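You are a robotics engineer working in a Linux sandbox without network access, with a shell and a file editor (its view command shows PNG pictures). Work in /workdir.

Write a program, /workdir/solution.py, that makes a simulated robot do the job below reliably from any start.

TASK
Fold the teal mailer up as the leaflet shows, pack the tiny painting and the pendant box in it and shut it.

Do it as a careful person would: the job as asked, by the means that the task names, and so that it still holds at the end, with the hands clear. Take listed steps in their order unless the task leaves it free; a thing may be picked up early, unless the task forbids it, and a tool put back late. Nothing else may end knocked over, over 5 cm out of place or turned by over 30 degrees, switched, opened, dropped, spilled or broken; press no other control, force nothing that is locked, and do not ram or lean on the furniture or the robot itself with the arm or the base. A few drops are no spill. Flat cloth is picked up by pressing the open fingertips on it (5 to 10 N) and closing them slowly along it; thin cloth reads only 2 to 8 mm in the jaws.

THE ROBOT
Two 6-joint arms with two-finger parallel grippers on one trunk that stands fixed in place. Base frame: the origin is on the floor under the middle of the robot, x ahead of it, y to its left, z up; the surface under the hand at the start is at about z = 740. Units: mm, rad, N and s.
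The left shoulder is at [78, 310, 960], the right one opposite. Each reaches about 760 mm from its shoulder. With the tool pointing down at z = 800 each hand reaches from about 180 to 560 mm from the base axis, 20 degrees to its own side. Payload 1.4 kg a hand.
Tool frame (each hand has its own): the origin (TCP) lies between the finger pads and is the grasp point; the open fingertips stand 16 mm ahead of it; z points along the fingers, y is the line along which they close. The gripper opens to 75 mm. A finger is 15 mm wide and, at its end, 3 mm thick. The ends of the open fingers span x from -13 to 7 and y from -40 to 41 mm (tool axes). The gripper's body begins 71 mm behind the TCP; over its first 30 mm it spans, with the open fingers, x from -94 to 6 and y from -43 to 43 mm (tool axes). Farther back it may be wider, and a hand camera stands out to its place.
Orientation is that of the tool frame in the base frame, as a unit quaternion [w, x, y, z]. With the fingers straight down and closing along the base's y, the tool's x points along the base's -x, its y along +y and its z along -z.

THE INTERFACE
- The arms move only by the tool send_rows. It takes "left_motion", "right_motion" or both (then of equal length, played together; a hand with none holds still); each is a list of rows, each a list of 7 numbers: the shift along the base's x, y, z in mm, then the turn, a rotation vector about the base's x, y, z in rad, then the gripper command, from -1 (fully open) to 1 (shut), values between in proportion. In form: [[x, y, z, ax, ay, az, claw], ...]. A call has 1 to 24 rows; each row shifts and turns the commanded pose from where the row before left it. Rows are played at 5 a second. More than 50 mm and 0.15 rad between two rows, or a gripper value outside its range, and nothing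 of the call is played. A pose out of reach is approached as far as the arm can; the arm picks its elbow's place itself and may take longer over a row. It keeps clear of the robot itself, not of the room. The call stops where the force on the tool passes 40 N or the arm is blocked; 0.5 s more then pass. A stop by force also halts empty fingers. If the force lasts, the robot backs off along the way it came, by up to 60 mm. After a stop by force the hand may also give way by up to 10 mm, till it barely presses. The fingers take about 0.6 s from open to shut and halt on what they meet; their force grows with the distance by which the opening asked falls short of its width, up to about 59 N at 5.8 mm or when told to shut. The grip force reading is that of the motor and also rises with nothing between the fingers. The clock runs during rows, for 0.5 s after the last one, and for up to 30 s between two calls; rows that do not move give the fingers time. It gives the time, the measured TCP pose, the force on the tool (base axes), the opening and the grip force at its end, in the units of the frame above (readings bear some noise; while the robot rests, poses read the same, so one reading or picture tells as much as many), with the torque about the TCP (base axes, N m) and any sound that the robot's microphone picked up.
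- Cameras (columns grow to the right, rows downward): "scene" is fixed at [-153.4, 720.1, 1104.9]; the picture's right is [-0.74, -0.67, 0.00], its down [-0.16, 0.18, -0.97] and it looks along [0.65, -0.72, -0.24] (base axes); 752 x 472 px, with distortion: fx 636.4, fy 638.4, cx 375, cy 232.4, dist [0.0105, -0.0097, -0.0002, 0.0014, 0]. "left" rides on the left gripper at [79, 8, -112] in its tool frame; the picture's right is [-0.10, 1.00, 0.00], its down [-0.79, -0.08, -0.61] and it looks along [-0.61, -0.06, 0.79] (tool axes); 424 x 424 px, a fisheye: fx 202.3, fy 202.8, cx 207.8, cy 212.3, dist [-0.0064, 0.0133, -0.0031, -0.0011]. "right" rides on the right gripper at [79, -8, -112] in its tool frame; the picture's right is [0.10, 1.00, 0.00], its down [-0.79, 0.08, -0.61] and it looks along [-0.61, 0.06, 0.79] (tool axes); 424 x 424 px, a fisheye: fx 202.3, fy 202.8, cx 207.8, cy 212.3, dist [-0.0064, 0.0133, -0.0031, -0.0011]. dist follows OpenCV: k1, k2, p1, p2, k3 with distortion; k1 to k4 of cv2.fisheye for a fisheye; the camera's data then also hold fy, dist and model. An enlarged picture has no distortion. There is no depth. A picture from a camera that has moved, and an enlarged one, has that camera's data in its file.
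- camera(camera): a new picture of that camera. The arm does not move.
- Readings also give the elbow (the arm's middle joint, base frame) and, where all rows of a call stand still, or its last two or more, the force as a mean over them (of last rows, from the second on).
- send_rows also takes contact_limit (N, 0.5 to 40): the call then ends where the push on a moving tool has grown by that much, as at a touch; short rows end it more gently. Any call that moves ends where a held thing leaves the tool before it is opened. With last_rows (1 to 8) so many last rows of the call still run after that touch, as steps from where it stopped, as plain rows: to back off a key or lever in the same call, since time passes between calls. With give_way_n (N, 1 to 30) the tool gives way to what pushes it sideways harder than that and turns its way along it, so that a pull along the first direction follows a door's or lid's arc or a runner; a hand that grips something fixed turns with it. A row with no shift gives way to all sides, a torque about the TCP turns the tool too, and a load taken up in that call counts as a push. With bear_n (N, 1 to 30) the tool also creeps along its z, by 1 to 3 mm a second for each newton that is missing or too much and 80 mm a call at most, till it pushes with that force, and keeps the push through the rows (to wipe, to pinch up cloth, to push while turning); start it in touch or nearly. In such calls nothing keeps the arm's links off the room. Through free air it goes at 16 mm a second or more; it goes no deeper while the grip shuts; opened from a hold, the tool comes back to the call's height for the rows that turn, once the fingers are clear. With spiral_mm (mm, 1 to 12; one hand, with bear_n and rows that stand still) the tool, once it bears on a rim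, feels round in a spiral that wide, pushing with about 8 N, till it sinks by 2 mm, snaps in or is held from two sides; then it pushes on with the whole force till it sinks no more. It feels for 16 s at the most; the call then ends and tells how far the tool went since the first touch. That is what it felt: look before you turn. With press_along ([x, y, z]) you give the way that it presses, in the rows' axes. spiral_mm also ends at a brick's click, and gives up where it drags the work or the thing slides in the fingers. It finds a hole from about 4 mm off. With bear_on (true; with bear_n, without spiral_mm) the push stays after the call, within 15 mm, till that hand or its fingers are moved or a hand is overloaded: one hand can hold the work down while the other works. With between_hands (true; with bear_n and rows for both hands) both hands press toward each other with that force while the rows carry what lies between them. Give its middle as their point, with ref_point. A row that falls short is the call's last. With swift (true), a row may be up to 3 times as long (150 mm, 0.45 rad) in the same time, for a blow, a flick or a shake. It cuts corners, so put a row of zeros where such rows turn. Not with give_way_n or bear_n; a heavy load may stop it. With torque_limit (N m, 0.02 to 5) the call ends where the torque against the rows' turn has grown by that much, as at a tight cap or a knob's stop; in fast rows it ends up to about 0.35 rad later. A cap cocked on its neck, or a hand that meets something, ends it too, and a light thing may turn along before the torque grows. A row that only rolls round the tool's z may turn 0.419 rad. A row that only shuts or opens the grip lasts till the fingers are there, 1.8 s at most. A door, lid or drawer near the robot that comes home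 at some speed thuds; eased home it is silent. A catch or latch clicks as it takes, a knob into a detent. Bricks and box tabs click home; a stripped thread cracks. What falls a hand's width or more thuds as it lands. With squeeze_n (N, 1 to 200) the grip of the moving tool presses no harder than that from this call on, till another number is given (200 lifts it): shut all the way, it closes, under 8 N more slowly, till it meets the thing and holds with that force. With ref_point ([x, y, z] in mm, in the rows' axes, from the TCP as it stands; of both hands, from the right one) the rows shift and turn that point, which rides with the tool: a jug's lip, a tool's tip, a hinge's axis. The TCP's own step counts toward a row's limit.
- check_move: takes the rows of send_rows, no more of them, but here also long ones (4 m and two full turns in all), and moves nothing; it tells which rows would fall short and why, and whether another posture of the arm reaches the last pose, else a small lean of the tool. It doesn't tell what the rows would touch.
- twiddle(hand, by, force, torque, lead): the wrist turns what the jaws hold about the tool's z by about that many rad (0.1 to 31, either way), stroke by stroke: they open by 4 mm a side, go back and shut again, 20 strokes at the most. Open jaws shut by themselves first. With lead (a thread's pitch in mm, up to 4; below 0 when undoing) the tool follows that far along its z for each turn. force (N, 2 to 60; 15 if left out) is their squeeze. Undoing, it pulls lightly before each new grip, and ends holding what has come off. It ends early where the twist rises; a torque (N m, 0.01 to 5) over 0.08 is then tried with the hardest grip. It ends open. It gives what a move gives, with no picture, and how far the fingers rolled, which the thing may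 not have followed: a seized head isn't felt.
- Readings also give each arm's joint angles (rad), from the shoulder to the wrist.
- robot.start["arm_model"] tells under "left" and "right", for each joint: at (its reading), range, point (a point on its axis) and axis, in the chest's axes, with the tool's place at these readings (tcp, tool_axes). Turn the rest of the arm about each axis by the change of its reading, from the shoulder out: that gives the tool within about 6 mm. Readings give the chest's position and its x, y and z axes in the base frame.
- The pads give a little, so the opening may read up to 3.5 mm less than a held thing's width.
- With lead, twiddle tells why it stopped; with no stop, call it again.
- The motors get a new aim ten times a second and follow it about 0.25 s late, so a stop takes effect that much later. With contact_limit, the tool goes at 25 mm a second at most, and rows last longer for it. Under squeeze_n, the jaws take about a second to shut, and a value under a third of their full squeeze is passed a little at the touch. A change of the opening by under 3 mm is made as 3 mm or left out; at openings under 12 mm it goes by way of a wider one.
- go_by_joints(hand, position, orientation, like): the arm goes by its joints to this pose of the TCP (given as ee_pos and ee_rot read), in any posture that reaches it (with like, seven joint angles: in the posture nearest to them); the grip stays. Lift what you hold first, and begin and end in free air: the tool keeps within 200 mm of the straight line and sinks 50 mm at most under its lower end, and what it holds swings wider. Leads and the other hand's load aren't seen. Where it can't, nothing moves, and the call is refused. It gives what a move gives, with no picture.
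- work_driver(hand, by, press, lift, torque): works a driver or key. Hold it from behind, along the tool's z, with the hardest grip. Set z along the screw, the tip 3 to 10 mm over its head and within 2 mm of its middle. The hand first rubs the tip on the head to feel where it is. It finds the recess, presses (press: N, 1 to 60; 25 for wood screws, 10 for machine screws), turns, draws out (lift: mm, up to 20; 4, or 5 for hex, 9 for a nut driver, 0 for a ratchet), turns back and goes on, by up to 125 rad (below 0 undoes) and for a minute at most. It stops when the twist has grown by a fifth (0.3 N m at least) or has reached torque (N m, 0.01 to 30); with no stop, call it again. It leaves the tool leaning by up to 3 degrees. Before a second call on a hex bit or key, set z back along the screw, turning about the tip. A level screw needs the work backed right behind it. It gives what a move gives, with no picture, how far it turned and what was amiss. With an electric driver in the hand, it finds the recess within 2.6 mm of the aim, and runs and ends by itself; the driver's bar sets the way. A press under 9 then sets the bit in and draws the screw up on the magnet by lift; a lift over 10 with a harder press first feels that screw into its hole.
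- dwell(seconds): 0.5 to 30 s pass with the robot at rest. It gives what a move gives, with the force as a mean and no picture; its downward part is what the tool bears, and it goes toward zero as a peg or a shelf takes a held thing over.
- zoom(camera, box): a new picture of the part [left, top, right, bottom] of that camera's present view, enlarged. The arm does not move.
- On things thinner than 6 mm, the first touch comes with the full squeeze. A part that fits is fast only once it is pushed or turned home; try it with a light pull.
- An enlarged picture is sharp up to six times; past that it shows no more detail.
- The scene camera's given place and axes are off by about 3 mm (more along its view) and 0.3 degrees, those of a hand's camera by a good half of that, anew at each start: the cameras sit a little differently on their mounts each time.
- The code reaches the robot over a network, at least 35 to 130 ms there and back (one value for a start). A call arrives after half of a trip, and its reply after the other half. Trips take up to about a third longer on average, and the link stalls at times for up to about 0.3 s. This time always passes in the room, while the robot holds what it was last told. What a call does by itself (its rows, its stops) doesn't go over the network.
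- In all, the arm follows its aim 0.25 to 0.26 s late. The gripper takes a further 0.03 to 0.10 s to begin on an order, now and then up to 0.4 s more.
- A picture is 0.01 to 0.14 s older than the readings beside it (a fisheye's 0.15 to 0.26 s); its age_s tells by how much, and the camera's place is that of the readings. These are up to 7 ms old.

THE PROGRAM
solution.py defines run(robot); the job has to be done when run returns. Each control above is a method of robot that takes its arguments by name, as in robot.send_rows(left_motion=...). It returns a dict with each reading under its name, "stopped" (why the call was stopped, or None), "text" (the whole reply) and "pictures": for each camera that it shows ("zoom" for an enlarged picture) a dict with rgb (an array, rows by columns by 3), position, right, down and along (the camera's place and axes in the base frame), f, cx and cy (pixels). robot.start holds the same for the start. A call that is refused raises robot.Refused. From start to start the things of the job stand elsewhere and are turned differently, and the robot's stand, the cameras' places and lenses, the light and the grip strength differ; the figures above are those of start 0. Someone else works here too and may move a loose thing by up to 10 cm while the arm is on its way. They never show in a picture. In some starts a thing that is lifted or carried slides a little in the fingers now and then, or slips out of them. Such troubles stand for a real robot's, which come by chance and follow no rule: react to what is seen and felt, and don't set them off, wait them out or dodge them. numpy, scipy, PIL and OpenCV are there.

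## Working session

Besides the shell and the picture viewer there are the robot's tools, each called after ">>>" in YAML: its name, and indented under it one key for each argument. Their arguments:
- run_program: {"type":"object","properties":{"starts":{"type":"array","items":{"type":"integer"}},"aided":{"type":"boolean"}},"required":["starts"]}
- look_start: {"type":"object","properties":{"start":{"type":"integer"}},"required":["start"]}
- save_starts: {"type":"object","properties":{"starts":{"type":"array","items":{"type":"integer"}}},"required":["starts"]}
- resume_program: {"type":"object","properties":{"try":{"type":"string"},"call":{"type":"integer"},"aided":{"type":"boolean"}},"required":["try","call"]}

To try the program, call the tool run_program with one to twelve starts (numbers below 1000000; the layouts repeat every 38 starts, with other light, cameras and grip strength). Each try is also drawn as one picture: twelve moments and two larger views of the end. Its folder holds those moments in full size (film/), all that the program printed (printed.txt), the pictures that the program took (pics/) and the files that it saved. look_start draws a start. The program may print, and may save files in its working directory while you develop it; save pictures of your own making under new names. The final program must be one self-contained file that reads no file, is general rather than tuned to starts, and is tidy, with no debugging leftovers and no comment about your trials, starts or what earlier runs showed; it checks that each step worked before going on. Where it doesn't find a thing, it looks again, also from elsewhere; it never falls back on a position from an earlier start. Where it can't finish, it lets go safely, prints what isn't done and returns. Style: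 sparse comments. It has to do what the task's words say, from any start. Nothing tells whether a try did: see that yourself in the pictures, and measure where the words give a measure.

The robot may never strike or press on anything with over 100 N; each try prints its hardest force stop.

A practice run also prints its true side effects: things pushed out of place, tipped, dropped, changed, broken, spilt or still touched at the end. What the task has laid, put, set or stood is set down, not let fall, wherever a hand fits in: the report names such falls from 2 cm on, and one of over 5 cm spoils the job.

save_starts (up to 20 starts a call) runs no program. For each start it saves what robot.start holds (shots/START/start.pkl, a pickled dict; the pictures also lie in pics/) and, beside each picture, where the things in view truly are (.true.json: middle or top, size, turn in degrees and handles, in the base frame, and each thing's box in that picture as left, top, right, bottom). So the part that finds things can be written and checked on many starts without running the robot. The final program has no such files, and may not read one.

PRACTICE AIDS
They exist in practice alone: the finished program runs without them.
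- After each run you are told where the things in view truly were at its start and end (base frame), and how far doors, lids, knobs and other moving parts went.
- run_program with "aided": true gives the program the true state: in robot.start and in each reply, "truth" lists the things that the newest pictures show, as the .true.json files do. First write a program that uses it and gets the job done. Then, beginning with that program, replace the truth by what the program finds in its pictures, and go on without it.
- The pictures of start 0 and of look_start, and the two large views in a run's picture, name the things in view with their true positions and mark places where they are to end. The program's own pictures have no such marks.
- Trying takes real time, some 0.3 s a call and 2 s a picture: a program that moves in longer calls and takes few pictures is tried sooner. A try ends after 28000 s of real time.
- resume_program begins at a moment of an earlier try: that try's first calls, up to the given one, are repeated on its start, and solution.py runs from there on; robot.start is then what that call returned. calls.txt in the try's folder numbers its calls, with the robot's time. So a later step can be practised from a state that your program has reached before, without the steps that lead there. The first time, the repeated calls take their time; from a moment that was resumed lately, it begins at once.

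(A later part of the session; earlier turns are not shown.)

```bash
cd /workdir; cat parts/65_goods.py parts/35_table.py
```

```text
# ---------------------------------------------------------------- handling the goods

GOODS_SQUEEZE = 10
Way = namedtuple('Way', 'lean skew roll back', defaults=(0, 0, 0))
PACKING_WAYS = [Way(30)]
ALL_WAYS = [Way(lean, skew, roll, back) for lean in range(-25, 60, 5) for skew in (0, 12, -12, 24, -24)
            for roll in (0, 8, -8) for back in (0, 18)]


def has_room(job, arm, pose, margin=0.08):
    q, reach = arm.joints(pose)
    centres, radii = arm_balls(arm.side, q + arm.error[:6])
    return (reach > margin and np.all(centres[1:, 2] - radii[1:] > TABLE + 3) and platform_gap(centres, radii) > 15
            and np.all(job.table.to_leaflet(centres) > radii + 5))


def item_grip(item, way, width=FULL_WIDTH):
    """Fingers across the item's short side, with the horn toward its yaw and the wrist leant back from there."""
    azimuth, foot = item.yaw + way.skew, 7 * sin(way.lean)
    height = 2.5 + max(foot, -2 * foot) + 30 * abs(sin(way.roll))
    p = item.p - way.back * heading(item.yaw) + foot * heading(azimuth) + height * Z
    return Pose(p, turn(heading(azimuth), way.roll) @ tool(azimuth, azimuth + 180, way.lean), width)


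def above_item(item, way):
    return drawn_back(shifted(item_grip(item, way), 25 * Z), 45, FULL_WIDTH)


def can_grip(job, arm, item, way, margin=0.08):
    grip = item_grip(item, way)
    approach = shifted(grip, 30 * Z), above_item(item, way)
    return has_room(job, arm, grip, margin) and all(arm.reach(pose) > 0.4 * margin for pose in approach)


def choose_grip(job, arm, item, ways):
    """The plainest grip that the arm can reach: the item with its yaw from that end, and the way."""
    def cost(choice):
        item, way = choice
        return abs(way.lean - 30) + abs(item.yaw) / 4 + 3 * abs(way.skew) + 8 * abs(way.roll) + 2 * way.back

    choices = [(item._replace(yaw=wrap(item.yaw + half)), way) for half in (0, 180) for way in ways]
    return next((choice for choice in sorted(choices, key=cost) if can_grip(job, arm, *choice)), None)


def spot_item(job, name, near=None):
    """Look for an item: round a place, then from farther back all over the table."""
    def views():
        return [job.eyes.view(shot, job.mailer.origin) for shot in job.eyes.hand_shots()]

    item = None
    if near is not None:
        item = find_item(name, views(), job.mailer, job.open_table() & (np.linalg.norm(GRID - near, axis=-1) < 150))
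    if not item:
        overview = []
        for x, y, lean in (420, -120, 25), (340, -260, 0), (380, -300, 25):
            job.body.swing({arm: sided(arm, vec(x, y, 940), 0, 180, lean) for arm in job.body.arms})
            overview += views()
        item = find_item(name, overview, job.mailer, job.open_table())
    job.items[name] = item
    job.note('item', name, item)  #D
    require(item, f'the {name} was not found')
    return item


def holds(arm, name):
    return -7 < arm.opening - GOODS[name][1] < 14


def pick_up(job, arm, name, ways):
    """Grip an item in one of these ways and lift it a little. Gives the way, or None if none is in reach."""
    body = job.body
    item = job.items[name] or spot_item(job, name)
    for _ in range(6):
        choice = choose_grip(job, arm, item, ways)
        if not choice:
            job.items[name] = None
            return None
        before, way = choice
        body.swing({arm: above_item(before, way)})
        item = spot_item(job, name, before.p)
        item = item._replace(yaw=before.yaw + wrap(item.yaw - before.yaw, 180))
        if norm(item.p - before.p) > 20 or abs(item.yaw - before.yaw) > 20 or not can_grip(job, arm, item, way, 0.03):
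            continue
        grip = item_grip(item, way)
        body.move({arm: [shifted(grip, 30 * Z), grip]}, step=10, rows=3)
        body.move({arm: [shifted(grip, width=0)]}, rows=7, squeeze_n=GOODS_SQUEEZE)
        job.peek('gripped %s %.1f' % (way, arm.opening))  #D
        if holds(arm, name):
            body.move({arm: [shifted(grip, 18 * Z, 0)]}, rows=4)
            if holds(arm, name):
                return way
        body.move({arm: [grip, above_item(item, way)]}, rows=3)
        item = spot_item(job, name, item.p)
    raise Trouble(f'the {name} could not be picked up')


def parking_places(job, arm, name):
    """Places to the arm's side that the folding leaves alone, the best first."""
    others = [item.p for item in job.items.values() if item and item.name != name]
    to_blank = distance_to(footprint(job.mailer))

    def room(p):
        column, row = np.rint(cells(p)).astype(int)
        gaps = [to_blank[row, column] - 45, job.table.to_leaflet(p[None])[0] - 20, *(norm(p - q) - 50 for q in others)]
        return min(*gaps, 70) - norm(p[:2] - (520, 400 * arm.side)) / 4

    places = [vec(x, y * arm.side, TABLE) for x in range(400, 580, 20) for y in range(380, 460, 20)]
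    return [Item(name, p, 0) for p in sorted(places, key=room, reverse=True)]


def goods_arms(job):
    """Each item with the arm on its side."""
    names = sorted(GOODS, key=lambda name: -(job.items[name] or spot_item(job, name)).p[1])
    return list(zip(job.body.arms, names))


def park(job, arm, name):
    """Set an item aside, lengthwise to the arm."""
    for _ in range(5):
        way = pick_up(job, arm, name, ALL_WAYS)
        require(way, f'the {name} is out of reach')
        places = parking_places(job, arm, name)
        parked = next((item for item in places if can_grip(job, arm, item, way)), places[0])
        place = item_grip(parked, way, 0)
        job.way_back[arm] = [shifted(arm.goal(), -18 * Z)]
        job.body.move({arm: [shifted(place, 18 * Z)]}, step=15)
        carried = holds(arm, name)
        job.body.move({arm: [place]}, rows=5)
        del job.way_back[arm]
        job.body.move({arm: [shifted(place, width=FULL_WIDTH)]}, rows=4)
        job.body.move({arm: [above_item(parked, way)]})
        if norm(spot_item(job, name, parked.p if carried else None).p - places[0].p) < 30:
            return
    raise Trouble(f'the {name} could not be moved aside')


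def clear_table(job):
    for arm, name in goods_arms(job):
        if name not in job.parked:
            park(job, arm, name)
            job.parked.add(name)
    job.stand_back()


# ---------------------------------------------------------------- the table and the goods

CELL = 4.0
GRID = np.stack(np.meshgrid(np.arange(80, 860, CELL), np.arange(-640, 640, CELL), TABLE, indexing='ij'), -1)[:, :, 0]
GOODS = {'painting': vec(76, 51, 17), 'pendant box': vec(70, 48, 18)}
LEAST_SCORE = {'painting': 0.03, 'pendant box': 0.33}
Item = namedtuple('Item', 'name p yaw')


def cells(points):
    """Column and row in GRID."""
    return (points[..., 1::-1] - GRID[0, 0, 1::-1]) / CELL


def footprint(mailer):
    return fill(GRID.shape[:2], [cells(ROUGH_RIMS[name][0] @ R.T + t) for name, (R, t) in mailer.frames().items()])


def distance_to(mask):
    return ndimage.distance_transform_edt(mask == 0) * CELL


def tints(rgb):
    """Brightness, blueness and greenness."""
    red, green, blue = np.moveaxis(np.log(rgb + 8), -1, 0)
    return np.stack([np.maximum(red, blue), blue - red, green - (red + blue) / 2], -1)


def mosaic(views, height, most_teal=1.0):
    """The tints of a level plane seen from above, relative to the bare table; NaN where it is hidden."""
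    layers = []
    for view in views:
        pixels = view.project(GRID + height * Z)
        layer, bare = tints(sample(view.rgb, pixels)), sample(view.table, pixels) > 0.9
        bare &= (GRID[..., 0] > 300) & (np.abs(GRID[..., 1]) < 500)
        if bare.sum() > 200:
            layer -= np.median(layer[bare], 0)
            layer[(layer[..., 0] < -1.2) | (sample(view.teal, pixels) > most_teal)] = np.nan
            layers.append(layer)
    if not layers:
        raise Trouble('the table does not show')
    return np.ma.median(np.ma.masked_invalid(layers), 0).filled(np.nan)


def local_table(tint, spread=12):
    """The bare table's tints round each cell, which change with the light."""
    bare = (np.abs(tint) < (0.6, 0.25, 0.12)).all(-1, keepdims=True)
    local = 0
    for _ in range(2):
        local = (ndimage.gaussian_filter(np.where(bare, tint, 0), (spread, spread, 0))
                 / (ndimage.gaussian_filter(bare * 1.0, (spread, spread, 0)) + 1e-3))
        bare = bare & (np.abs(tint - local)[..., 1:2] < 0.08)
    return local


def likeness(name, tint):
    """From 1 for the item's colour to -1 for the table's, given tints relative to the table."""
    bright, blue, green = np.moveaxis(np.nan_to_num(tint, nan=-9), -1, 0)
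    bare = np.clip((0.13 - np.hypot(blue, 0.7 * green)) / 0.05, 0, 1)
    if name == 'painting':
        own = np.clip((-green - 0.25) / 0.15, 0, 1) * (bright > -1.5)
    else:
        own = np.clip((blue - 0.12) / 0.05, 0, 1) * (np.abs(green) < 0.25) * (bright > -0.5)
    return own - bare * (bright > -1.0)


class Table:
    """The table's near edge, and the distance of each cell from the leaflet."""

    def __init__(self, views, blank):
        tint = mosaic(views, 0)
        profile = np.percentile(np.nan_to_num(tint[:85, np.abs(GRID[0, :, 1]) < 480, 0], nan=-1.2), 60, 1)
        self.edge = GRID[max(np.flatnonzero(profile[4:] - profile[:-4] > 0.17), default=0), 0, 0]
        odd = np.nan_to_num(np.linalg.norm((tint - local_table(tint, 40))[..., 1:], axis=-1)) > 0.13
        odd &= (distance_to(footprint(blank)) > 16) & (GRID[..., 0] > 480) & (np.abs(GRID[..., 1]) < 480)
        labels, count = ndimage.label(ndimage.binary_opening(odd, iterations=2))
        leaflet = np.isin(labels, np.flatnonzero(np.bincount(labels.ravel())[1:] * CELL ** 2 > 15000) + 1)
        leaflet[-1] = True
        self.room = distance_to(leaflet)

    def to_leaflet(self, points):
        return ndimage.map_coordinates(self.room, np.moveaxis(cells(points)[..., ::-1], -1, 0), order=1, mode='nearest')


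def corners(item):
    box = np.array([(x, y, z) for z in (0, 1) for x, y in ((-0.5, -0.5), (0.5, -0.5), (0.5, 0.5), (-0.5, 0.5))])
    return item.p + (box * GOODS[item.name]) @ turn(Z, item.yaw).T


def item_evidence(view, name, p):
    """From 1 where the picture is as blue as the item at p to -1 where it is as the table round it, or None."""
    ring = np.array([[radius * heading(a) for a in range(0, 360, 6) for radius in (60, 70, 80)]])
    around, tint = view.project(p + ring), tints(view.rgb)
    bare = sample(view.table, around) > 0.9
    if bare.mean() < 0.3:
        return None
    bright, blue, green = np.moveaxis(tint - np.median(sample(tint, around)[bare], 0), -1, 0)
    known = (bright > (-1.5 if name == 'painting' else -1.0)) & (green < 0.25)
    top = view.project(p + GOODS[name][2] * Z + 0.3 * ring)
    own = np.median(sample(blue * known, top))
    if own < 0.12:
        return None
    return cv2.resize(np.clip((blue - min(0.6 * own, 0.4)) / 0.06, -1, 1) * known, None, fx=2, fy=2)


def find_item(name, views, mailer, allowed):
    """The item among the allowed cells, as a spot of its colour with bare table round it, or None."""
    tint = mosaic(views, GOODS[name][2], most_teal=0.1)
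    like = likeness(name, tint - local_table(tint))
    clutter = np.minimum(like + 1, 1) * (distance_to(footprint(mailer)) > 15) * np.isfinite(tint[..., 0])
    score = ndimage.gaussian_filter(like, 3) - 1.5 * ndimage.gaussian_filter(clutter, 20, mode='constant', cval=0.5)
    cell = np.unravel_index(np.argmax(np.where(allowed, score, -9)), score.shape)
    p = GRID[cell]
    patches = ((view, item_evidence(view, name, p)) for view in sorted(views, key=lambda view: view.pixel_size(p)))
    patches = list(islice(((view, evidence) for view, evidence in patches if evidence is not None), 4))
    globals()['SC'] = score, allowed  #D
    if score[cell] < LEAST_SCORE[name] or not patches:
        return None

    def agree(values):
        points = corners(Item(name, vec(*values[:2], TABLE), values[2]))
        total = 0
        for view, evidence in patches:
            pixels = (2 * view.project(points) + 0.5).astype(np.float32)
            hull = cv2.convexHull(pixels)[:, 0]
            low, high = np.maximum(hull.min(0).astype(int) - 1, 0), np.maximum(hull.max(0).astype(int) + 2, 1)
            patch = evidence[low[1]:high[1], low[0]:high[0]]
            if patch.size:
                # A shaded side may take on the table's tint.
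                top, whole = fill(patch.shape, [pixels[4:] - low]), fill(patch.shape, [hull - low])
                total += np.sum(np.where(top, patch, np.maximum(patch, 0.2 * patch)) * whole)
        return total

    fits = [search(agree, vec(*p[:2], yaw), vec(6, 6, 12), 5) for yaw in range(0, 180, 45)]
    x, y, yaw = max(fits, key=lambda fit: fit[0])[1]
    return Item(name, vec(x, y, TABLE), wrap(yaw, 180))
```

```bash
cd /workdir; cat parts/20_mailer.py parts/30_vision.py parts/40_eyes.py
```

```text
# ---------------------------------------------------------------- the mailer
# Its frame lies under the middle of its base: x toward a side wall (sign +1 or -1), y toward the lid.

CARD = 3.0
Panel = namedtuple('Panel', 'parent hinge outward outline')


def arc(x, y, radius, start, end):
    return [(x + radius * cos(a), y + radius * sin(a)) for a in np.linspace(start, end, 6)]


def symmetric(half):
    return half + [(-x, y) for x, y in half[::-1] if x]


def make_panels():
    panels = {
        'base': Panel(None, NONE, NONE, symmetric([(88.3, -54), (88.3, 54)])),
        'front': Panel('base', -54 * Y, -Y, symmetric(arc(0, -113, 10.5, 90, 0) + [(85.5, -113), (85.5, -54)])),
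        'back': Panel('base', 54 * Y, Y, symmetric([(85.5, 54), (85.5, 113)])),
        'lid': Panel('back', 113 * Y, Y, symmetric([(77.5, 113), (77.5, 217.5)])),
        'tuck': Panel('lid', 217.5 * Y, Y, symmetric([(71.7, 217.5)] + arc(49.2, 248, 22.5, 0, 90)))}
    ear = [(85, 57.3), (131.7, 57.3), (134.7, 60.5), (134.7, 95.2), (110, 109.3), (85, 111)]
    end = [(154, 50.8), (211.5, 47.8), (211.5, 40), (213.8, 38), (213.8, 19), (211.5, 17)]
    wing = [(77, 114.5), (86, 117.8), (96.7, 124.3), (108.5, 134.8), (118.4, 147.6), (126.6, 161.5),
            (126.6, 194), (77, 211.6)]
    for s in (1, -1):
        for name, parent, hinge, outline in [
                ('front ear', 'front', 85, [(x, -y) for x, y in ear]),
                ('back ear', 'back', 85, ear),
                ('outer', 'base', 88.3, [(88.3, -55), (147.3, -55), (147.3, 55), (88.3, 55)]),
                ('top', ('outer', s), 147.3, [(147.3, -51), (154, -51), (154, 51), (147.3, 51)]),
                ('inner', ('top', s), 154, end + [(x, -y) for x, y in end[::-1]]),
                ('wing', 'lid', 77, wing)]:
            panels[name, s] = Panel(parent, s * hinge * X, s * X, [(s * x, y) for x, y in outline])
    return panels


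PANELS = make_panels()


class Mailer:
    """The mailer's place and the angles of its creases, by name."""

    def __init__(self, values=()):
        self.values = dict.fromkeys(['x', 'y', 'yaw', *PANELS], 0.0)
        self.values.update(values)

    def __getitem__(self, name):
        return self.values[name]

    def but(self, changes):
        return Mailer({**self.values, **changes})

    @property
    def origin(self):
        return vec(self['x'], self['y'], TABLE)

    @property
    def axes(self):
        return turn(Z, self['yaw'])

    @property
    def middle(self):
        """The middle of the flat blank."""
        return self.origin + self.axes @ (65 * Y)

    @property
    def lean(self):
        """How far the lid leans in from the upright."""
        return self['back'] + self['lid'] - 90

    def frames(self):
        """For each panel, the motion that takes it from the flat blank to the room."""
        frames = {'base': (self.axes, self.origin)}
        for name, panel in PANELS.items():
            if panel.parent:
                R0, t0 = frames[panel.parent]
                R = turn(vec(panel.outward[1], -panel.outward[0], 0), self[name])
                hinge = panel.hinge + CARD / 2 * Z
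                frames[name] = R0 @ R, R0 @ (hinge - R @ hinge) + t0
        return frames

    def spot(self, name, x, y, gap=0.0):
        R, t = self.frames()[name]
        return R @ vec(x, y, CARD / 2 - gap) + t


def rim_points(outline, spacing):
    """Points round an outline, anticlockwise, and its outward normals there."""
    corners = np.array(outline, float)
    if cv2.contourArea(corners.astype(np.float32), True) < 0:
        corners = corners[::-1]
    points, normals = [], []
    for a, b in zip(corners, np.roll(corners, -1, 0)):
        count = int(norm(b - a) / spacing) + 1
        along = unit(b - a)
        points += [(*(a + (b - a) * k / count), 0) for k in range(count)]
        normals += [(along[1], -along[0], 0)] * count
    return np.array(points), np.array(normals)


RIMS = {name: rim_points(panel.outline, 4) for name, panel in PANELS.items()}
ROUGH_RIMS = {name: rim_points(panel.outline, 30) for name, panel in PANELS.items()}


def carried_by(hinge, name):
    return name is not None and (name == hinge or carried_by(hinge, PANELS[name].parent))


# ---------------------------------------------------------------- pictures

def camera_pose(picture):
    u, _, vt = np.linalg.svd(np.stack([picture['right'], picture['down'], picture['along']], 1))
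    return np.array(picture['position'], float), u @ vt


def nudged(p, R, change):
    """A pose shifted and turned (rad) in the room's axes."""
    return p + change[:3], matrix(change[3:]) @ R


class View:
    """A picture, sorted into teal card, table and neither, with its camera."""

    def __init__(self, picture, origin, axes):
        self.origin, self.axes = origin, axes
        self.focal = vec(picture['f'], picture.get('fy', picture['f']))
        self.centre = vec(picture['cx'], picture['cy'])
        self.fisheye = picture.get('model') == 'fisheye'
        self.distortion = picture.get('dist')
        self.rgb = cv2.GaussianBlur(np.asarray(picture['rgb'], np.float32), (0, 0), 0.7)
        red, green, blue = self.rgb.transpose(2, 0, 1)
        self.signal = np.maximum(np.minimum(green, 0.65 * green + 0.35 * blue) - 0.85 * red, 0)
        self.teal = np.clip((self.signal / (green + 10) - 0.2) / 0.12, 0, 1)
        warm = (np.minimum(red - blue, 2.5 * (green - blue)) / (red + 10) - 0.12) / 0.08
        self.table = np.clip(warm, 0, 1) * np.clip((red - 45) / 45, 0, 1) * (red > 0.95 * green)
        self.evidence = cv2.resize(self.teal - self.table, None, fx=0.5, fy=0.5, interpolation=cv2.INTER_AREA)

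    def project(self, points):
        x, y, z = np.moveaxis((points - self.origin) @ self.axes, -1, 0)
        if self.fisheye:
            r = np.hypot(x, y) + 1e-9
            angle = np.minimum(np.arctan2(r, z), 1.7)
            scale = angle * np.polyval([*self.distortion[::-1], 1], angle ** 2) / r
            return np.stack([x * scale, y * scale], -1) * self.focal + self.centre
        x, y = x / np.maximum(z, 1), y / np.maximum(z, 1)
        if self.distortion is not None:
            k1, k2, p1, p2, k3 = self.distortion
            r2 = np.minimum(x * x + y * y, 2)
            scale = np.polyval([k3, k2, k1, 1], r2)
            x, y = (x * scale + 2 * p1 * x * y + p2 * (r2 + 2 * x * x),
                    y * scale + 2 * p2 * x * y + p1 * (r2 + 2 * y * y))
        return np.stack([x, y], -1) * self.focal + self.centre

    def pixel_size(self, point):
        return norm(point - self.origin) / self.focal[0]


def sample(image, pixels):
    pixels = pixels.astype(np.float32)
    return cv2.remap(image, pixels[..., 0], pixels[..., 1], cv2.INTER_LINEAR)


def fill(shape, polygons):
    mask = np.zeros(shape, np.uint8)
    for polygon in polygons:
        cv2.fillPoly(mask, [np.rint(np.clip(polygon, -2000, 2000) * 8).astype(np.int32)], 1, shift=3)
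    return mask


def faces(view, frames, rims):
    """The rim of each panel's face that is turned to the camera."""
    found = []
    for name, (R, t) in frames.items():
        level = CARD if (view.origin - t) @ R[:, 2] > CARD / 2 else 0
        found.append(rims[name][0] @ R.T + (t + level * R[:, 2]))
    return np.concatenate(found), np.cumsum([len(points) for points in found])[:-1]


def silhouette(view, frames):
    points, cuts = faces(view, frames, ROUGH_RIMS)
    return fill(view.evidence.shape, np.split(view.project(points) / 2 - 0.25, cuts))


def agreement(views, mailer):
    """The teal area that this mailer would cover in the views, less the table that it would hide."""
    frames = mailer.frames()
    return sum(cv2.sumElems(view.evidence * silhouette(view, frames))[0] * view.weight for view in views)


def search(score, values, steps, rounds):
    """Pattern search for the best score, with the steps halved after each round."""
    best = score(values)
    for scale in 0.5 ** np.arange(rounds):
        for _ in range(8):
            before = best
            for step in np.diag(steps * scale):
                for trial in (values + step, values - step):
                    result = score(trial)
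                    if result > best:
                        values, best = trial, result
                        break
            if best == before:
                break
    return best, values


def climb(views, mailer, steps, rounds=4):
    """The best agreement that the named values can give, and the mailer that gives it."""
    best, values = search(lambda values: agreement(views, mailer.but(dict(zip(steps, values)))),
                          vec(*(mailer[name] for name in steps)), vec(*steps.values()), rounds)
    return best, mailer.but(dict(zip(steps, values)))


def teal_edges(view, pixels, normals, radius):
    """How far along each normal the teal ends, and where such an end was seen at all."""
    along = np.arange(-radius - 3, radius + 8.01, 0.5)
    line = pixels[:, None] + along[:, None] * normals[:, None]
    teal, signal, table = (sample(image, line) for image in (view.teal, view.signal, view.table))
    count = len(along) - 22

    def mean(values, *shifts):
        return sum(values[:, shift:shift + count] for shift in shifts) / len(shifts)

    inside, offsets = mean(signal, 0, 1, 2), along[6:6 + count]
    seen = ((mean(teal, 0, 1, 2) > 0.7) & (mean(teal, 11, 12, 13) < 0.3)
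            & (np.maximum(mean(table, 12, 14), mean(table, 20, 22)) > 0.3))
    score = seen * (mean(signal, 4) - mean(signal, 8)) / (inside + 3) * (1 - 0.4 * np.abs(offsets) / radius)
    best, each = score.argmax(1), np.arange(len(pixels))
    profile = signal[each[:, None], best[:, None] + np.arange(2, 11)] / (inside[each, best, None] + 1e-6)
    return offsets[best] - 2.25 + 0.5 * np.clip(profile, 0, 1.1).sum(1), score[each, best] > 0.2


def outline_errors(view, frames, radius):
    """Points on the mailer's silhouette, their panels, their pixels per mm of shift, and their errors."""
    points, cuts = faces(view, frames, RIMS)
    outward = np.concatenate([RIMS[name][1] @ R.T for name, (R, _) in frames.items()])
    tangent = np.concatenate([np.cross(Z, RIMS[name][1]) @ R.T for name, (R, _) in frames.items()])
    panel = np.searchsorted(cuts, np.arange(len(points)), 'right')
    pixels = view.project(points)
    mask = fill(view.teal.shape, np.split(pixels, cuts)).astype(np.float32)
    normals = (view.project(points + tangent) - pixels)[:, ::-1] * (1, -1)
    normals /= np.linalg.norm(normals, axis=1, keepdims=True) + 1e-9
    normals *= np.sign(np.sum((view.project(points + outward) - pixels) * normals, 1))[:, None]
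    probe = sample(mask, pixels[:, None] + vec(-3, 2.5, 5)[:, None] * normals[:, None])
    keep = (probe[:, 0] > 0.9) & (probe[:, 1:].sum(1) < 0.1)
    points, panel, pixels, normals = points[keep], panel[keep], pixels[keep], normals[keep]
    if not keep.any():
        return points, panel, points, np.zeros(0)
    errors, seen = teal_edges(view, pixels, normals, radius)
    gradient = np.stack([np.sum((view.project(points + d) - pixels) * normals, 1) for d in (X, Y, Z)], 1)
    return points[seen], panel[seen], gradient[seen], errors[seen]


def align(views, mailer, spread, camera_spread, radii=(12, 8, 5, 4, 3, 3)):
    """Fit the mailer's outline to the teal edges, letting the named values and the cameras give.

    Gives the mailer, the cameras' changes, the covariance of both, and the edge points that agree.
    """
    names, start = list(spread), mailer
    homes = [(view.origin, view.axes) for view in views]
    prior = 1 / np.r_[list(spread.values()), np.tile(np.repeat(camera_spread, 3), len(views))] ** 2
    change = np.zeros(len(prior))
    for radius in radii:
        frames = mailer.frames()
        H, g, agreeing = np.diag(prior), -prior * change, 0
        for i, view in enumerate(views):
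            points, panel, gradient, errors = outline_errors(view, frames, radius)
            J = np.zeros((len(points), len(prior)))
            for k, name in enumerate(names):
                if name in ('x', 'y'):
                    J[:, k] = gradient[:, 'xy'.index(name)]
                    continue
                name = 'base' if name == 'yaw' else name
                (R, t), hinge = frames[name], PANELS[name]
                axis = Z if name == 'base' else R @ np.cross(hinge.outward, Z)
                moved = np.array([carried_by(name, other) for other in frames])[panel]
                lever = points - R @ (hinge.hinge + CARD / 2 * Z) - t
                J[:, k] = moved * np.radians(np.cross(lever, gradient) @ axis)
            first = len(names) + 6 * i
            J[:, first:first + 6] = -np.hstack([gradient, np.cross(points - view.origin, gradient)])
            weights = 1 / (1 + (4 * errors / radius) ** 2) / 2.0 ** 2
            H += J.T @ (J * weights[:, None])
            g += J.T @ (weights * errors)
            agreeing += np.sum(np.abs(errors) < 1.2)
        change += np.linalg.solve(H, g)
        mailer = start.but({name: start[name] + d for name, d in zip(names, change)})
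        shifts = change[len(names):].reshape(-1, 6)
        for view, home, shift in zip(views, homes, shifts):
            view.origin, view.axes = nudged(*home, shift)
    for view, home in zip(views, homes):
        view.origin, view.axes = home
    return mailer, shifts, np.linalg.inv(H), agreeing


def side_angles(side, *angles):
    return {(name, side): angle for name, angle in zip(('outer', 'top', 'inner'), angles)}


# The angles of the long creases are measured; the flaps are only told apart by their usual positions.
LONG_CREASES = {'front': (0, 40, 80), 'back': (0, 40, 80), 'lid': (0, 15, 30, 45, 60, 75, 90), 'tuck': (0, 55, 75, 100)}
UPRIGHT, LATCHED = (88, 5, 5), (90, 88, 92)
SIDES = (0, 0, 0), (50, 3, 3), (45, 48, 16), (52, 40, 72), UPRIGHT, LATCHED
FLAPS = {'front ear': (0, 82), 'back ear': (0, 82), 'wing': (0, 57, 88)}
POSITIONS = ([{name: angle} for name, angles in LONG_CREASES.items() for angle in angles]
             + [{(name, side): angle} for side in (1, -1) for name, angles in FLAPS.items() for angle in angles]
             + [side_angles(side, *angles) for side in (1, -1) for angles in SIDES])


def fit_mailer(views, guess):
    """The mailer near a guess that fits the views, and its agreement with them."""
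    creases = [name for name in LONG_CREASES if guess[name]]
    _, mailer = climb(views, guess, {'x': 8, 'y': 8, 'yaw': 4, **dict.fromkeys(creases, 8)}, 3)
    spread = {'x': 20, 'y': 20, 'yaw': 10, **dict.fromkeys(creases, 12)}
    fitted = align(views, mailer, {name: spread.get(name, 3) for name in mailer.values if name != 'base'},
                   (1.0, 0.003), (8, 5, 4, 3, 3))[0]
    mailer = mailer.but({name: fitted[name] for name in spread})
    mailer = mailer.but({name: min(mailer[name], 92) for name in ('front', 'back', 'lid')})
    return agreement(views, mailer), mailer


def recognise(views, guess):
    """Fit the mailer, giving up whatever part of the guess the views speak against."""
    score, mailer = fit_mailer(views, guess)
    for _ in range(4):
        rivals = [max((mailer.but(position) for position in POSITIONS), key=lambda rival: agreement(views, rival))]
        if agreement(views, rivals[0]) < score + 500:
            rivals = []
        if score < 0.65 * sum(np.maximum(view.evidence, 0).sum() * view.weight for view in views):
            rivals += [climb(views, mailer.but({'yaw': guess['yaw'] + yaw}), {'x': 40, 'y': 40, 'yaw': 10}, 2)[1]
                       for yaw in (-30, 0, 30)]
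        best = max([fit_mailer(views, rival) for rival in rivals], key=lambda fit: fit[0], default=(score, mailer))
        if best[0] < score + 500:
            break
        score, mailer = best
    return mailer


Shot = namedtuple('Shot', 'picture arm q')


class Eyes:
    """The three cameras and what has been learnt about where they truly are."""

    def __init__(self, robot, body):
        self.robot, self.body = robot, body
        pictures = robot.start['pictures']
        self.scene = View(pictures['scene'], *camera_pose(pictures['scene']))
        self.first_shots = [Shot(pictures['scene'], None, None)]
        self.mounts = {}
        for arm in body.arms:
            (p, R), (origin, axes) = forward(arm.side, arm.q), camera_pose(pictures[arm.name])
            self.mounts[arm] = R.T @ (origin - p), R.T @ axes
            self.first_shots.append(Shot(pictures[arm.name], arm, arm.q))
        self.scene_error = np.zeros(6)

    def hand_shots(self):
        self.body.wait(0.5)
        return [Shot(self.robot.camera(camera=arm.name)['pictures'][arm.name], arm, arm.link_angles())
                for arm in self.body.arms]

    def scene_shot(self, point, size):
        half = size / 2 / self.scene.pixel_size(point) * vec(1, 0.63)
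        corner = np.array(self.scene.teal.shape[::-1])
        half *= min(1, *(corner / 2 / half))
        centre = np.clip(self.scene.project(point), half, corner - half)
        box = [int(value) for value in (*(centre - half), *(centre + half))]
        return Shot(self.robot.zoom(camera='scene', box=box)['pictures']['zoom'], None, None)

    def camera(self, shot):
        if shot.arm is None:
            return nudged(*camera_pose(shot.picture), self.scene_error)
        p, R = shot.arm.place(shot.q)
        origin, axes = nudged(*self.mounts[shot.arm], shot.arm.error[21:])
        return p + R @ origin, R @ axes

    def view(self, shot, point):
        view = View(shot.picture, *self.camera(shot))
        view.weight = (2 * view.pixel_size(point)) ** 2
        return view

    def find_blank(self, shots):
        views = [self.view(shot, vec(420, 0, TABLE)) for shot in shots]
        found = []
        for yaw in range(0, 360, 30):
            x, y, _ = vec(420, -30, 0) - 65 * heading(yaw + 90)
            found.append(climb(views, Mailer({'x': x, 'y': y, 'yaw': yaw}), {'x': 50, 'y': 50, 'yaw': 12}, 2))
        found.sort(key=lambda item: -item[0])
        found = [climb(views, mailer, {'x': 16, 'y': 16, 'yaw': 6}, 3) for _, mailer in found[:4]]
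        return max(found, key=lambda item: item[0])[1]

    def calibrate(self, shots, blank):
        """Find the errors of the arms and cameras, and the blank's place, from pictures of the blank.

        Gives the blank and the least number of pictures of one hand that bear the result out.
        """
        arms = self.body.arms
        scale = np.r_[30, 30, 5, np.repeat([3, 0.005], 3), ERROR_SPREAD, ERROR_SPREAD]
        x, start = np.zeros(len(scale)), blank

        def adopt(x):
            (dx, dy, dyaw), self.scene_error, *errors = np.split(x * scale, [3, 9, 9 + len(ERROR_SPREAD)])
            for arm, error in zip(arms, errors):
                arm.error = USUAL_ERROR + error
            return start.but({'x': start['x'] + dx, 'y': start['y'] + dy, 'yaw': start['yaw'] + dyaw})

        def misfit(x):
            blank = adopt(x)
            base, flat = blank.origin, blank.axes
            rows = []
            for shot, origin, axes, whiten in seen:
                p, R = self.camera(shot)
                rows.append(whiten @ np.r_[p - base - flat @ origin, rotvec(R @ (flat @ axes).T)])
            return np.array(rows)

        for radii in (28, 20, 14, 10, 7, 5, 4, 3), (12, 8, 5, 4, 3, 3), (7, 5, 4, 3, 3):
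            blank, seen = adopt(x), []
            for shot in shots:
                view = self.view(shot, blank.origin)
                _, (shift,), covariance, agreeing = align([view], blank, {}, (25, 0.08), radii)
                if agreeing > 60:
                    origin, axes = nudged(view.origin, view.axes, shift)
                    noise = 0.4 * covariance + np.diag(np.repeat([0.5, 0.002], 3) ** 2)
                    whiten = np.linalg.cholesky(np.linalg.inv(noise)).T
                    seen.append((shot, blank.axes.T @ (origin - blank.origin), blank.axes.T @ axes, whiten))
            if len(seen) < 4:
                return adopt(0 * x), 0
            rows = misfit(x)
            J = np.stack([(misfit(x + d) - rows) / 0.01 for d in 0.01 * np.eye(len(x))], -1)
            x0 = x
            for tolerance in 100, 30, 10, 6, 4, 4, 4:
                weights = 1 / (1 + np.sum((rows + J @ (x - x0)) ** 2, 1) / tolerance ** 2)
                H = np.eye(len(x)) + np.einsum('s,sri,srj->ij', weights, J, J)
                x = np.linalg.solve(H, np.einsum('s,sri,sr->i', weights, J, J @ x0 - rows))
        good = [item[0].arm for item, row in zip(seen, misfit(x)) if norm(row) < 5]
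        return adopt(x), min(good.count(arm) for arm in arms)
```

```bash
cd /workdir; cat parts/70_drag.py parts/75_walls.py; cat dev/hook.py | head -120
```

```text
# ---------------------------------------------------------------- laying the blank ready

# A nook is an inward corner of the blank's outline: where a fingertip sits in it, the way out of it,
# and by how many degrees a push may be off the opposite way before the finger slides out.
Nook = namedtuple('Nook', 'p out spread')
NOOKS = {'notch': (0, -107, -90, 70), 'front': (140, -60.5, -45, 45), 'back': (140, 60.5, 45, 45),
         'wing': (97, 117.5, 20, 70), 'tuck': (77.5, 218, 37, 35)}


def make_nook(name, side):
    x, y, out, spread = NOOKS[name]
    return Nook(vec(side * x, y, 0), heading(out) * (side, 1, 1), spread)


NOOK_PAIRS = [(make_nook(a, -side), make_nook(b, side))
              for a, b in [('wing', 'wing'), ('front', 'back'), ('front', 'wing'), ('front', 'tuck'), ('notch', 'back'),
                           ('notch', 'wing'), ('notch', 'tuck')] for side in (1, -1)][1:]
BLANK_RIM = np.concatenate([points for points, _ in ROUGH_RIMS.values()])


def blank_at(middle, yaw):
    x, y, _ = middle - 65 * heading(yaw + 90)
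    return Mailer({'x': x, 'y': y, 'yaw': yaw})


def blanks_between(a, b, count):
    return [blank_at(a.middle + t * (b.middle - a.middle), a['yaw'] + t * wrap(b['yaw'] - a['yaw']))
            for t in np.linspace(0, 1, count)]


def nook_pose(arm, blank, nook, toward, lean, gap, height, force=NONE):
    """Shut fingertips in a nook of the blank, facing the other hand's."""
    p = blank.origin + blank.axes @ (nook.p + gap * nook.out) + (height + 6 * sin(lean)) * Z
    horn = bearing(blank.axes @ toward) + 90 * arm.side
    return Pose(p, tool(horn, bearing(arm_base(arm.side) - p), lean), 0.0, force)


def drag_hold(job, start, end):
    """For each arm a nook, the direction to the other's and the tool's lean with which to drag, or None."""
    blanks = blanks_between(start, end, 4)
    gaps = [job.table.to_leaflet(blank.origin + BLANK_RIM @ blank.axes.T).min() for blank in blanks]
    if min(gaps[1:]) < min(gaps[0], 12):
        return None

    def fits(arm, nook, toward, lean):
        poses = [nook_pose(arm, blank, nook, toward, lean, 10, 0) for blank in blanks]
        return (all(pose.p[0] > job.table.edge + 18 and has_room(job, arm, pose, 0.15) for pose in poses)
                and all(arm.reach(shifted(poses[i], 45 * Z)) > 0.05 for i in (0, -1)))

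    def firmness(nook, toward):
        places = [blank.origin + blank.axes @ nook.p for blank in blanks]
        pushes = [toward + 0.8 * (q - p) @ blank.axes / (norm(q - p) + 3)
                  for blank, p, q in zip(blanks, places, places[1:])]
        return nook.spread - max(abs(wrap(bearing(push) - bearing(-nook.out))) for push in pushes)

    holds = []
    for a, b in NOOK_PAIRS:
        if (blanks[1].axes @ (a.p - b.p))[1] < 0:
            a, b = b, a
        spread = min((blank.axes @ (a.p - b.p))[1] for blank in blanks)
        ways = (a, unit(b.p - a.p)), (b, unit(a.p - b.p))
        firm = min(firmness(*way) for way in ways)
        if spread > max(140, 0.5 * norm(a.p - b.p)) and firm > -10:
            hold = {}
            for arm, (nook, toward) in zip(job.body.arms, ways):
                hold[arm] = nook, toward, next((lean for lean in (0, 7, 14, 21) if fits(arm, nook, toward, lean)), None)
            leans = [lean for *_, lean in hold.values()]
            if None not in leans:
                holds.append((max(leans) / 2 - spread / 20 - firm, hold))
    return min(holds, key=lambda item: item[0])[1] if holds else None


def drag(job, end, hold):
    """Cage the blank between two fingertips that slide on the table."""
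    body, press, squeeze = job.body, 3.5, 1.5
    count = int(max(norm(end.middle - job.mailer.middle) / 10, abs(wrap(end['yaw'] - job.mailer['yaw'])) / 3)) + 2
    blanks = blanks_between(job.mailer, end, count)

    def poses(blank, gap, height, down=0.0, inward=0.0):
        return {arm: [nook_pose(arm, blank, *way, gap, height, inward * blank.axes @ way[1] - down * Z)]
                for arm, way in hold.items()}

    for key, rows in ((14, 12), 3), ((13, 0, press), 3), ((0, 0, press, squeeze), 4):
        body.move(poses(blanks[0], *key), rows=rows)
    paths = {arm: [poses(blank, 0, 0, press, squeeze)[arm][0] for blank in blanks] for arm in hold}
    body.play({arm: [b._replace(force=b.force + 0.8 * press * unit(b.p - a.p + 1e-6)) for a, b in zip(path, path[1:])]
               for arm, path in paths.items()})
    job.note('tips', *(np.rint(end.axes.T @ (arm.pose().p - arm.goal().p)) for arm in hold))  #D
    for key in (6, 0, 0.5), (10, 8), (14, 45):
        body.move(poses(end, *key), rows=2)
    job.mailer = end


def work_distance(job, best, reach_behind):
    """How far from the robot to fold: on the table, and clear of the leaflet."""
    leaflet = GRID[(job.table.room == 0) & (np.abs(GRID[..., 1]) < 150)][:, 0].min()
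    return max(min(best, leaflet - reach_behind), job.table.edge + 85)


def next_drag(job, goal):
    """Where to drag the blank next, and how: if possible so that one more drag reaches the goal."""
    blank = job.mailer

    def distance(other):
        return norm(other.middle - goal.middle) / 4 + abs(other['yaw'] - goal['yaw'])

    middles = [goal.middle + dx * X for dx in (0, -30, 30, 60)] + [(goal.middle + blank.middle) / 2, blank.middle]
    ends = [blank_at(middle, yaw) for middle in middles for yaw in ramp(blank['yaw'], goal['yaw'], 12)]
    second_best = None
    for end in sorted(ends, key=distance):
        hold = distance(end) < distance(blank) - 3 and drag_hold(job, blank, end)
        if hold:
            if distance(end) < 1 or drag_hold(job, end, goal):
                return end, hold
            second_best = second_best or (end, hold)
    if not second_best:
        raise Trouble('no way was found to drag the flat mailer')
    return second_best


def lay_blank(job):
    """Drag the blank till it lies before the robot with its lid to one side."""
    job.look()
    for _ in range(8):
        blank = job.mailer
        goal = blank_at(vec(work_distance(job, 400, 232), 0, TABLE), 180 * round(blank['yaw'] / 180))
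        slack = 3 if blank['lid'] > 4 else 1
        if norm(blank.middle - goal.middle) < 15 * slack and abs(blank['yaw'] - goal['yaw']) < 5 * slack:
            flip = 1 if goal['yaw'] % 360 else -1
            job.main, job.other = (Hand(job, arm, flip) for arm in job.body.arms[::-flip])
            return
        end, hold = next_drag(job, goal)
        job.body.swing({arm: nook_pose(arm, blank, *way, 14, 45) for arm, way in hold.items()})
        job.look()
        if norm(job.mailer.middle - blank.middle) < 10 and abs(job.mailer['yaw'] - blank['yaw']) < 4:
            job.note('drag to', np.rint([end['x'], end['y'], end['yaw']]), [(*way[0].p[:2].tolist(), way[2]) for way in hold.values()])  #D
            drag(job, end, hold)
            job.look()
    raise Trouble('the flat mailer could not be laid ready')


# ---------------------------------------------------------------- back and front walls
# The lid lies to the main hand's side, and the hands' x points to the robot.
# Card springs back, so each crease is bent well past its angle and held there for a while.

def hold_down(hand, x, y, R, force, height):
    hand.fly(at(x, y, height, R))
    hand.go(at(x, y, 18, R), rows=5)
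    hand.go(at(x, y, 5, R, force=-force * Z), rows=4)


def lift_lid_end(job):
    """Drag the tuck's end upward by friction, which leaves the lid standing off the table."""
    main, other = job.main, job.other
    R = tool(180, 90, 5)

    def edge(y, z, force=NONE):
        return by_finger(vec(0, y, z), R, FULL_WIDTH, Y, force)

    def lifted():
        return job.mailer.spot('tuck', 0, 270)[2] > TABLE + 14

    for push in 6, 7.5, 9, 9:
        main.fly(edge(280, 40))
        job.look()
        hold_down(other, 0, -20, tool(180, -85, 55), 1.7 * push, 60)
        if lifted():
            return
        main.hover(edge(280, 12), rows=3)
        main.go(edge(279, 0, -0.7 * Z), edge(270.3, 0, vec(0, -2, -0.5)), rows=3)
        hold = other.goal()
        go({main: [edge(270.3, 0, vec(0, -0.7 * push, -0.5))],
            other: [shifted(hold, force=hold.force + 0.35 * push * Y)]}, rows=3)
        path = []
        for z in 0.3, 0.6, 1, 1.5, 2, 3, 4.5, 7, 10, 14, 19, 25, *range(32, 113, 8):
            y = np.interp(z, [0, 12, 32, 52, 72, 83, 93, 102, 112],
                          [270.3, 269.8, 267.3, 262.5, 255.8, 251.8, 245.8, 239, 230])
            path.append(edge(y, z, -push * min(1, 0.7 + z / 60) * vec(0, cos(0.18 * z), sin(0.18 * z))))
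        main.follow(path)
        job.peek('flicked')  #D
        top = main.pose().p + FULL_WIDTH / 2 * Y
        go({main: [edge(top[1] + 8, top[2] + 8)], other: [hold]}, rows=3)
        main.hover(edge(292, top[2]), rows=3)
        job.look({'lid': 8, 'tuck': 1})
        if lifted():
            return
        other.go(shifted(other.goal(), 55 * Z))
    raise Trouble('the lid could not be lifted')


def fold_back(job):
    """Get under the lid, follow it down to the back wall and bend that over."""
    main = job.main
    low, flat = tool(180, 90, 55), tool(180, 90, 68)
    main.hover(at(0, 295, 25, low))
    main.go(at(0, 290, 7, low), at(0, 255, 7, low), rows=3)
    main.go(at(0, 245, 35, low), at(0, 225, 80, flat), at(0, 195, 118, flat), at(0, 165, 105, flat),
            at(0, 128, 42, flat), Pose(on_wall(Y, 54, 74, 24, 4), flat), step=20)
    job.peek('in')  #D
    path = [Pose(on_wall(Y, 54, np.interp(a, [28, 60], [74, 52]), a, 4), tool(180, 90, np.interp(a, [30, 140], [68, 15])))
            for a in range(28, 147, 6)]
    main.go(*path, step=15)
    main.go(Pose(on_wall(Y, 54, 52, 146, 4), path[-1].R, force=vec(0, -3, -4)), rows=4)
    job.peek('pressed')  #D
    job.body.wait(15)
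    main.hover(*path[:3:-3], at(0, 140, 35, low), at(0, 230, 50, low))
    job.other.hover(shifted(job.other.goal(), 55 * Z), at(-30, -150, 40, tool(180, -90, 55)))
    job.look({'back': 80, 'lid': 14})


def round_lid(hand):
    """Pass the standing lid on the robot's side."""
    hand.hover(at(190, 40, 240, tool(180, 0, 35)), at(170, 10, 130, tool(180, -5, 35)))


def fold_front(job):
    """Rock the blank back by its tuck, get under the front wall and bend that over."""
    main, other = job.main, job.other
    R, low = tool(180, 0, 35), tool(180, -90, 55)
    grip = Pose(main.spot('tuck', 0, 242), turn(X, job.mailer.lean + job.mailer['tuck']) @ R)
    other.fly(at(-30, -150, 40, low))
    main.hover(at(40, 200, 240, tool(180, 40, 40), 60), drawn_back(grip, 70, 60))
    main.go(shifted(grip, width=60), rows=4)
    main.pinch(grip, 'the tuck', rows=3, squeeze_n=25)
    rock = [swung(grip, 54 * Y, X, -a) for a in range(0, 31, 3)]
    main.go(*rock, step=12)
    job.peek('rocked')  #D
    other.go(at(-30, -135, 6, low), rows=3)
    other.go(at(-30, -88, 3, low), rows=5)
    main.go(*rock[:2:-1], step=12)
    main.go(shifted(rock[3], width=60), rows=3)
    main.go(drawn_back(rock[3], 70, 60))
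    round_lid(main)
    job.look({'front': 8})
    hold_down(main, 5, 12, tool(180, -5, 35), 16, 70)
    hold, path = main.goal(), []
    for a in range(8, 143, 4):
        push = np.interp(a, [8, 25, 125, 140], [1.5, 3, 2.5, 5]) * vec(0, sin(a), cos(a))
        path.append(Pose(on_wall(-Y, 54, 47, a, 4) - 25 * X, low, force=push))
    follow({other: path, main: [shifted(hold, force=hold.force - pose.force[1] / 2 * Y) for pose in path]})
    job.peek('pressed')  #D
    job.body.wait(15)
    follow({other: [shifted(pose) for pose in path[:10:-4]] + [at(-25, -110, 60, low)], main: [hold]})
    other.hover(at(0, -230, 120, tool(180, -90, 30)))
    main.hover(shifted(hold, 95 * Z))
    job.look({'front': 80})


def front_grip(hand, x, angle, force=NONE):
    return Pose(hand.spot('front', x, -86, bent=angle), turn(X, 90 - angle) @ tool(180, 0, 40), force=force)


def work_place(job):
    return Mailer({'x': work_distance(job, 430, 200), 'yaw': job.mailer['yaw'] + wrap(-90 - job.mailer['yaw'])})


def astray(job, distance, angle):
    place = work_place(job)
    return norm(job.mailer.origin - place.origin) > distance or abs(job.mailer['yaw'] - place['yaw']) > angle


def hold_front(hand):
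    """Take the front wall, bring the mailer before the robot, facing it, and hold it there."""
    job, start, end = hand.job, hand.job.mailer, work_place(hand.job)
    aside = np.interp(start['x'], [365, 410], [0, 45])  # keeps the hand's camera off the platform
    grip = front_grip(hand, aside, start['front'])
    if hand.goal().p[1] > 60:
        round_lid(hand)
    hand.hover(shifted(grip, 45 * Z, 40))
    hand.go(shifted(grip, width=40), rows=4)
    hand.pinch(grip, 'the front wall', rows=3, squeeze_n=45)
    if astray(job, 15, 4):
        path, count = [], max(norm(end.origin - start.origin) / 6, abs(end['yaw'] - start['yaw']) / 3.75)
        for t in np.linspace(0, 1, int(count) + 3)[1:]:
            job.mailer = start.but({name: start[name] + t * (end[name] - start[name]) for name in ('x', 'y', 'yaw')})
            path.append(hand.to_room(shifted(grip, 3 * Z)))
        job.body.play({hand.arm: path})
    hand.go(front_grip(hand, aside, 88, -6 * Z), rows=3)
    job.look({'front': 88})
    require(not astray(job, 30, 10), 'the mailer did not come along')
    for each in job.main, job.other:
        each.flip = -each.arm.side


def leave_front(hand):
    grip = hand.pose()._replace(R=hand.goal().R, width=30)
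    hand.go(grip, rows=3)
    hand.hover(shifted(grip, vec(45, 0, 70)), at(200, -60, 130, tool(180, 0, 40)))


def bring_home(hand):
    if astray(hand.job, 25, 7):
        hold_front(hand)
        leave_front(hand)
        hand.job.look()
"""dev wrapper: records calls, logs, saves and restores the job at stage borders"""
import sys, os, glob, pickle, time, traceback, json, inspect, shutil
import numpy as np
from PIL import Image
np.set_printoptions(precision=1,suppress=True,linewidth=200)
LOG=None
def log(*a):
    global LOG
    if LOG is None: LOG=open('log.txt','w')
    print(*a,file=LOG,flush=True)
def strip(r):
    r=dict(r); r['pictures']={k:{a:b for a,b in p.items() if a!='rgb'} for k,p in (r.get('pictures') or {}).items()}; r.pop('text',None); return r
def read(folder,pics=True):
    out=[]
    with open(os.path.join(folder,'rec.pkl'),'rb') as f:
        while True:
            try: out.append(pickle.load(f))
            except Exception: return out
def files(folder,rec):
    """call number -> picture file"""
    F=sorted((f for f in glob.glob(folder+'/pics/*.png') if not os.path.basename(f).startswith('000')),key=lambda f:int(os.path.basename(f).split('_')[0]))
    N=[e[0] for e in rec if e[1] in('camera','zoom')]
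    return dict(zip(N[::-1],F[::-1])) if len(F)>len(N) else dict(zip(N,F))
def with_rgb(folder,n,r,F):
    r=dict(r,text=''); r['pictures']={k:dict(p,rgb=np.array(Image.open(F.get(n) or '%s/pics/000_%s.png'%(folder,k)).convert('RGB'))) for k,p in r['pictures'].items()}; return r
class End(BaseException): pass
class Rec:
    def __init__(s,robot,n=0):
        s._r=robot; s.n=n; s._f=open('rec.pkl','wb'); s.start=robot.start; s.Refused=robot.Refused; s.last=s.start; s.reading=s.start; s.truth={}; s._dump((n,'start',{},s.start))
    def _dump(s,e):
        pickle.dump((*e[:3],strip(e[3])),s._f); s._f.flush()
        for t in e[3].get('truth') or []: s.truth[t['name']]=dict(t,n=s.n)
    def __getattr__(s,name):
        if name.startswith('_'): raise AttributeError(name)
        def call(**kw):
            s.n+=1; r=getattr(s._r,name)(**kw); s._dump((s.n,name,kw,r)); s.last=r
            if 'time' in r: s.reading=r
            for l in r.get('text','').splitlines():
                if l.strip() and not l.startswith(('stops so far','time','left_','right_','chest','left joints','right joints','taken')) and name not in('zoom','camera'): log(s.n,'TEXT',l[:150])
            return r
        return call
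class Replay:
    """offline robot that gives the recorded replies in their order"""
    Refused=RuntimeError
    def __init__(s,folder):
        s._d=folder; s._rec=read(folder); s._F=files(folder,s._rec); s.n=0; s.truth={}; s.start=s.reading=s._take(0)
    def _take(s,i):
        n,_,_,r=s._rec[i]
        for t in r.get('truth') or []: s.truth[t['name']]=dict(t,n=n)
        return with_rgb(s._d,n,r,s._F)
    def __getattr__(s,name):
        if name.startswith('_'): raise AttributeError(name)
        def call(**kw):
            while True:
                s.n+=1
                if s.n>=len(s._rec): raise End()
                if s._rec[s.n][1]==name: break
            s.last=s._take(s.n); return s.last
        return call
```

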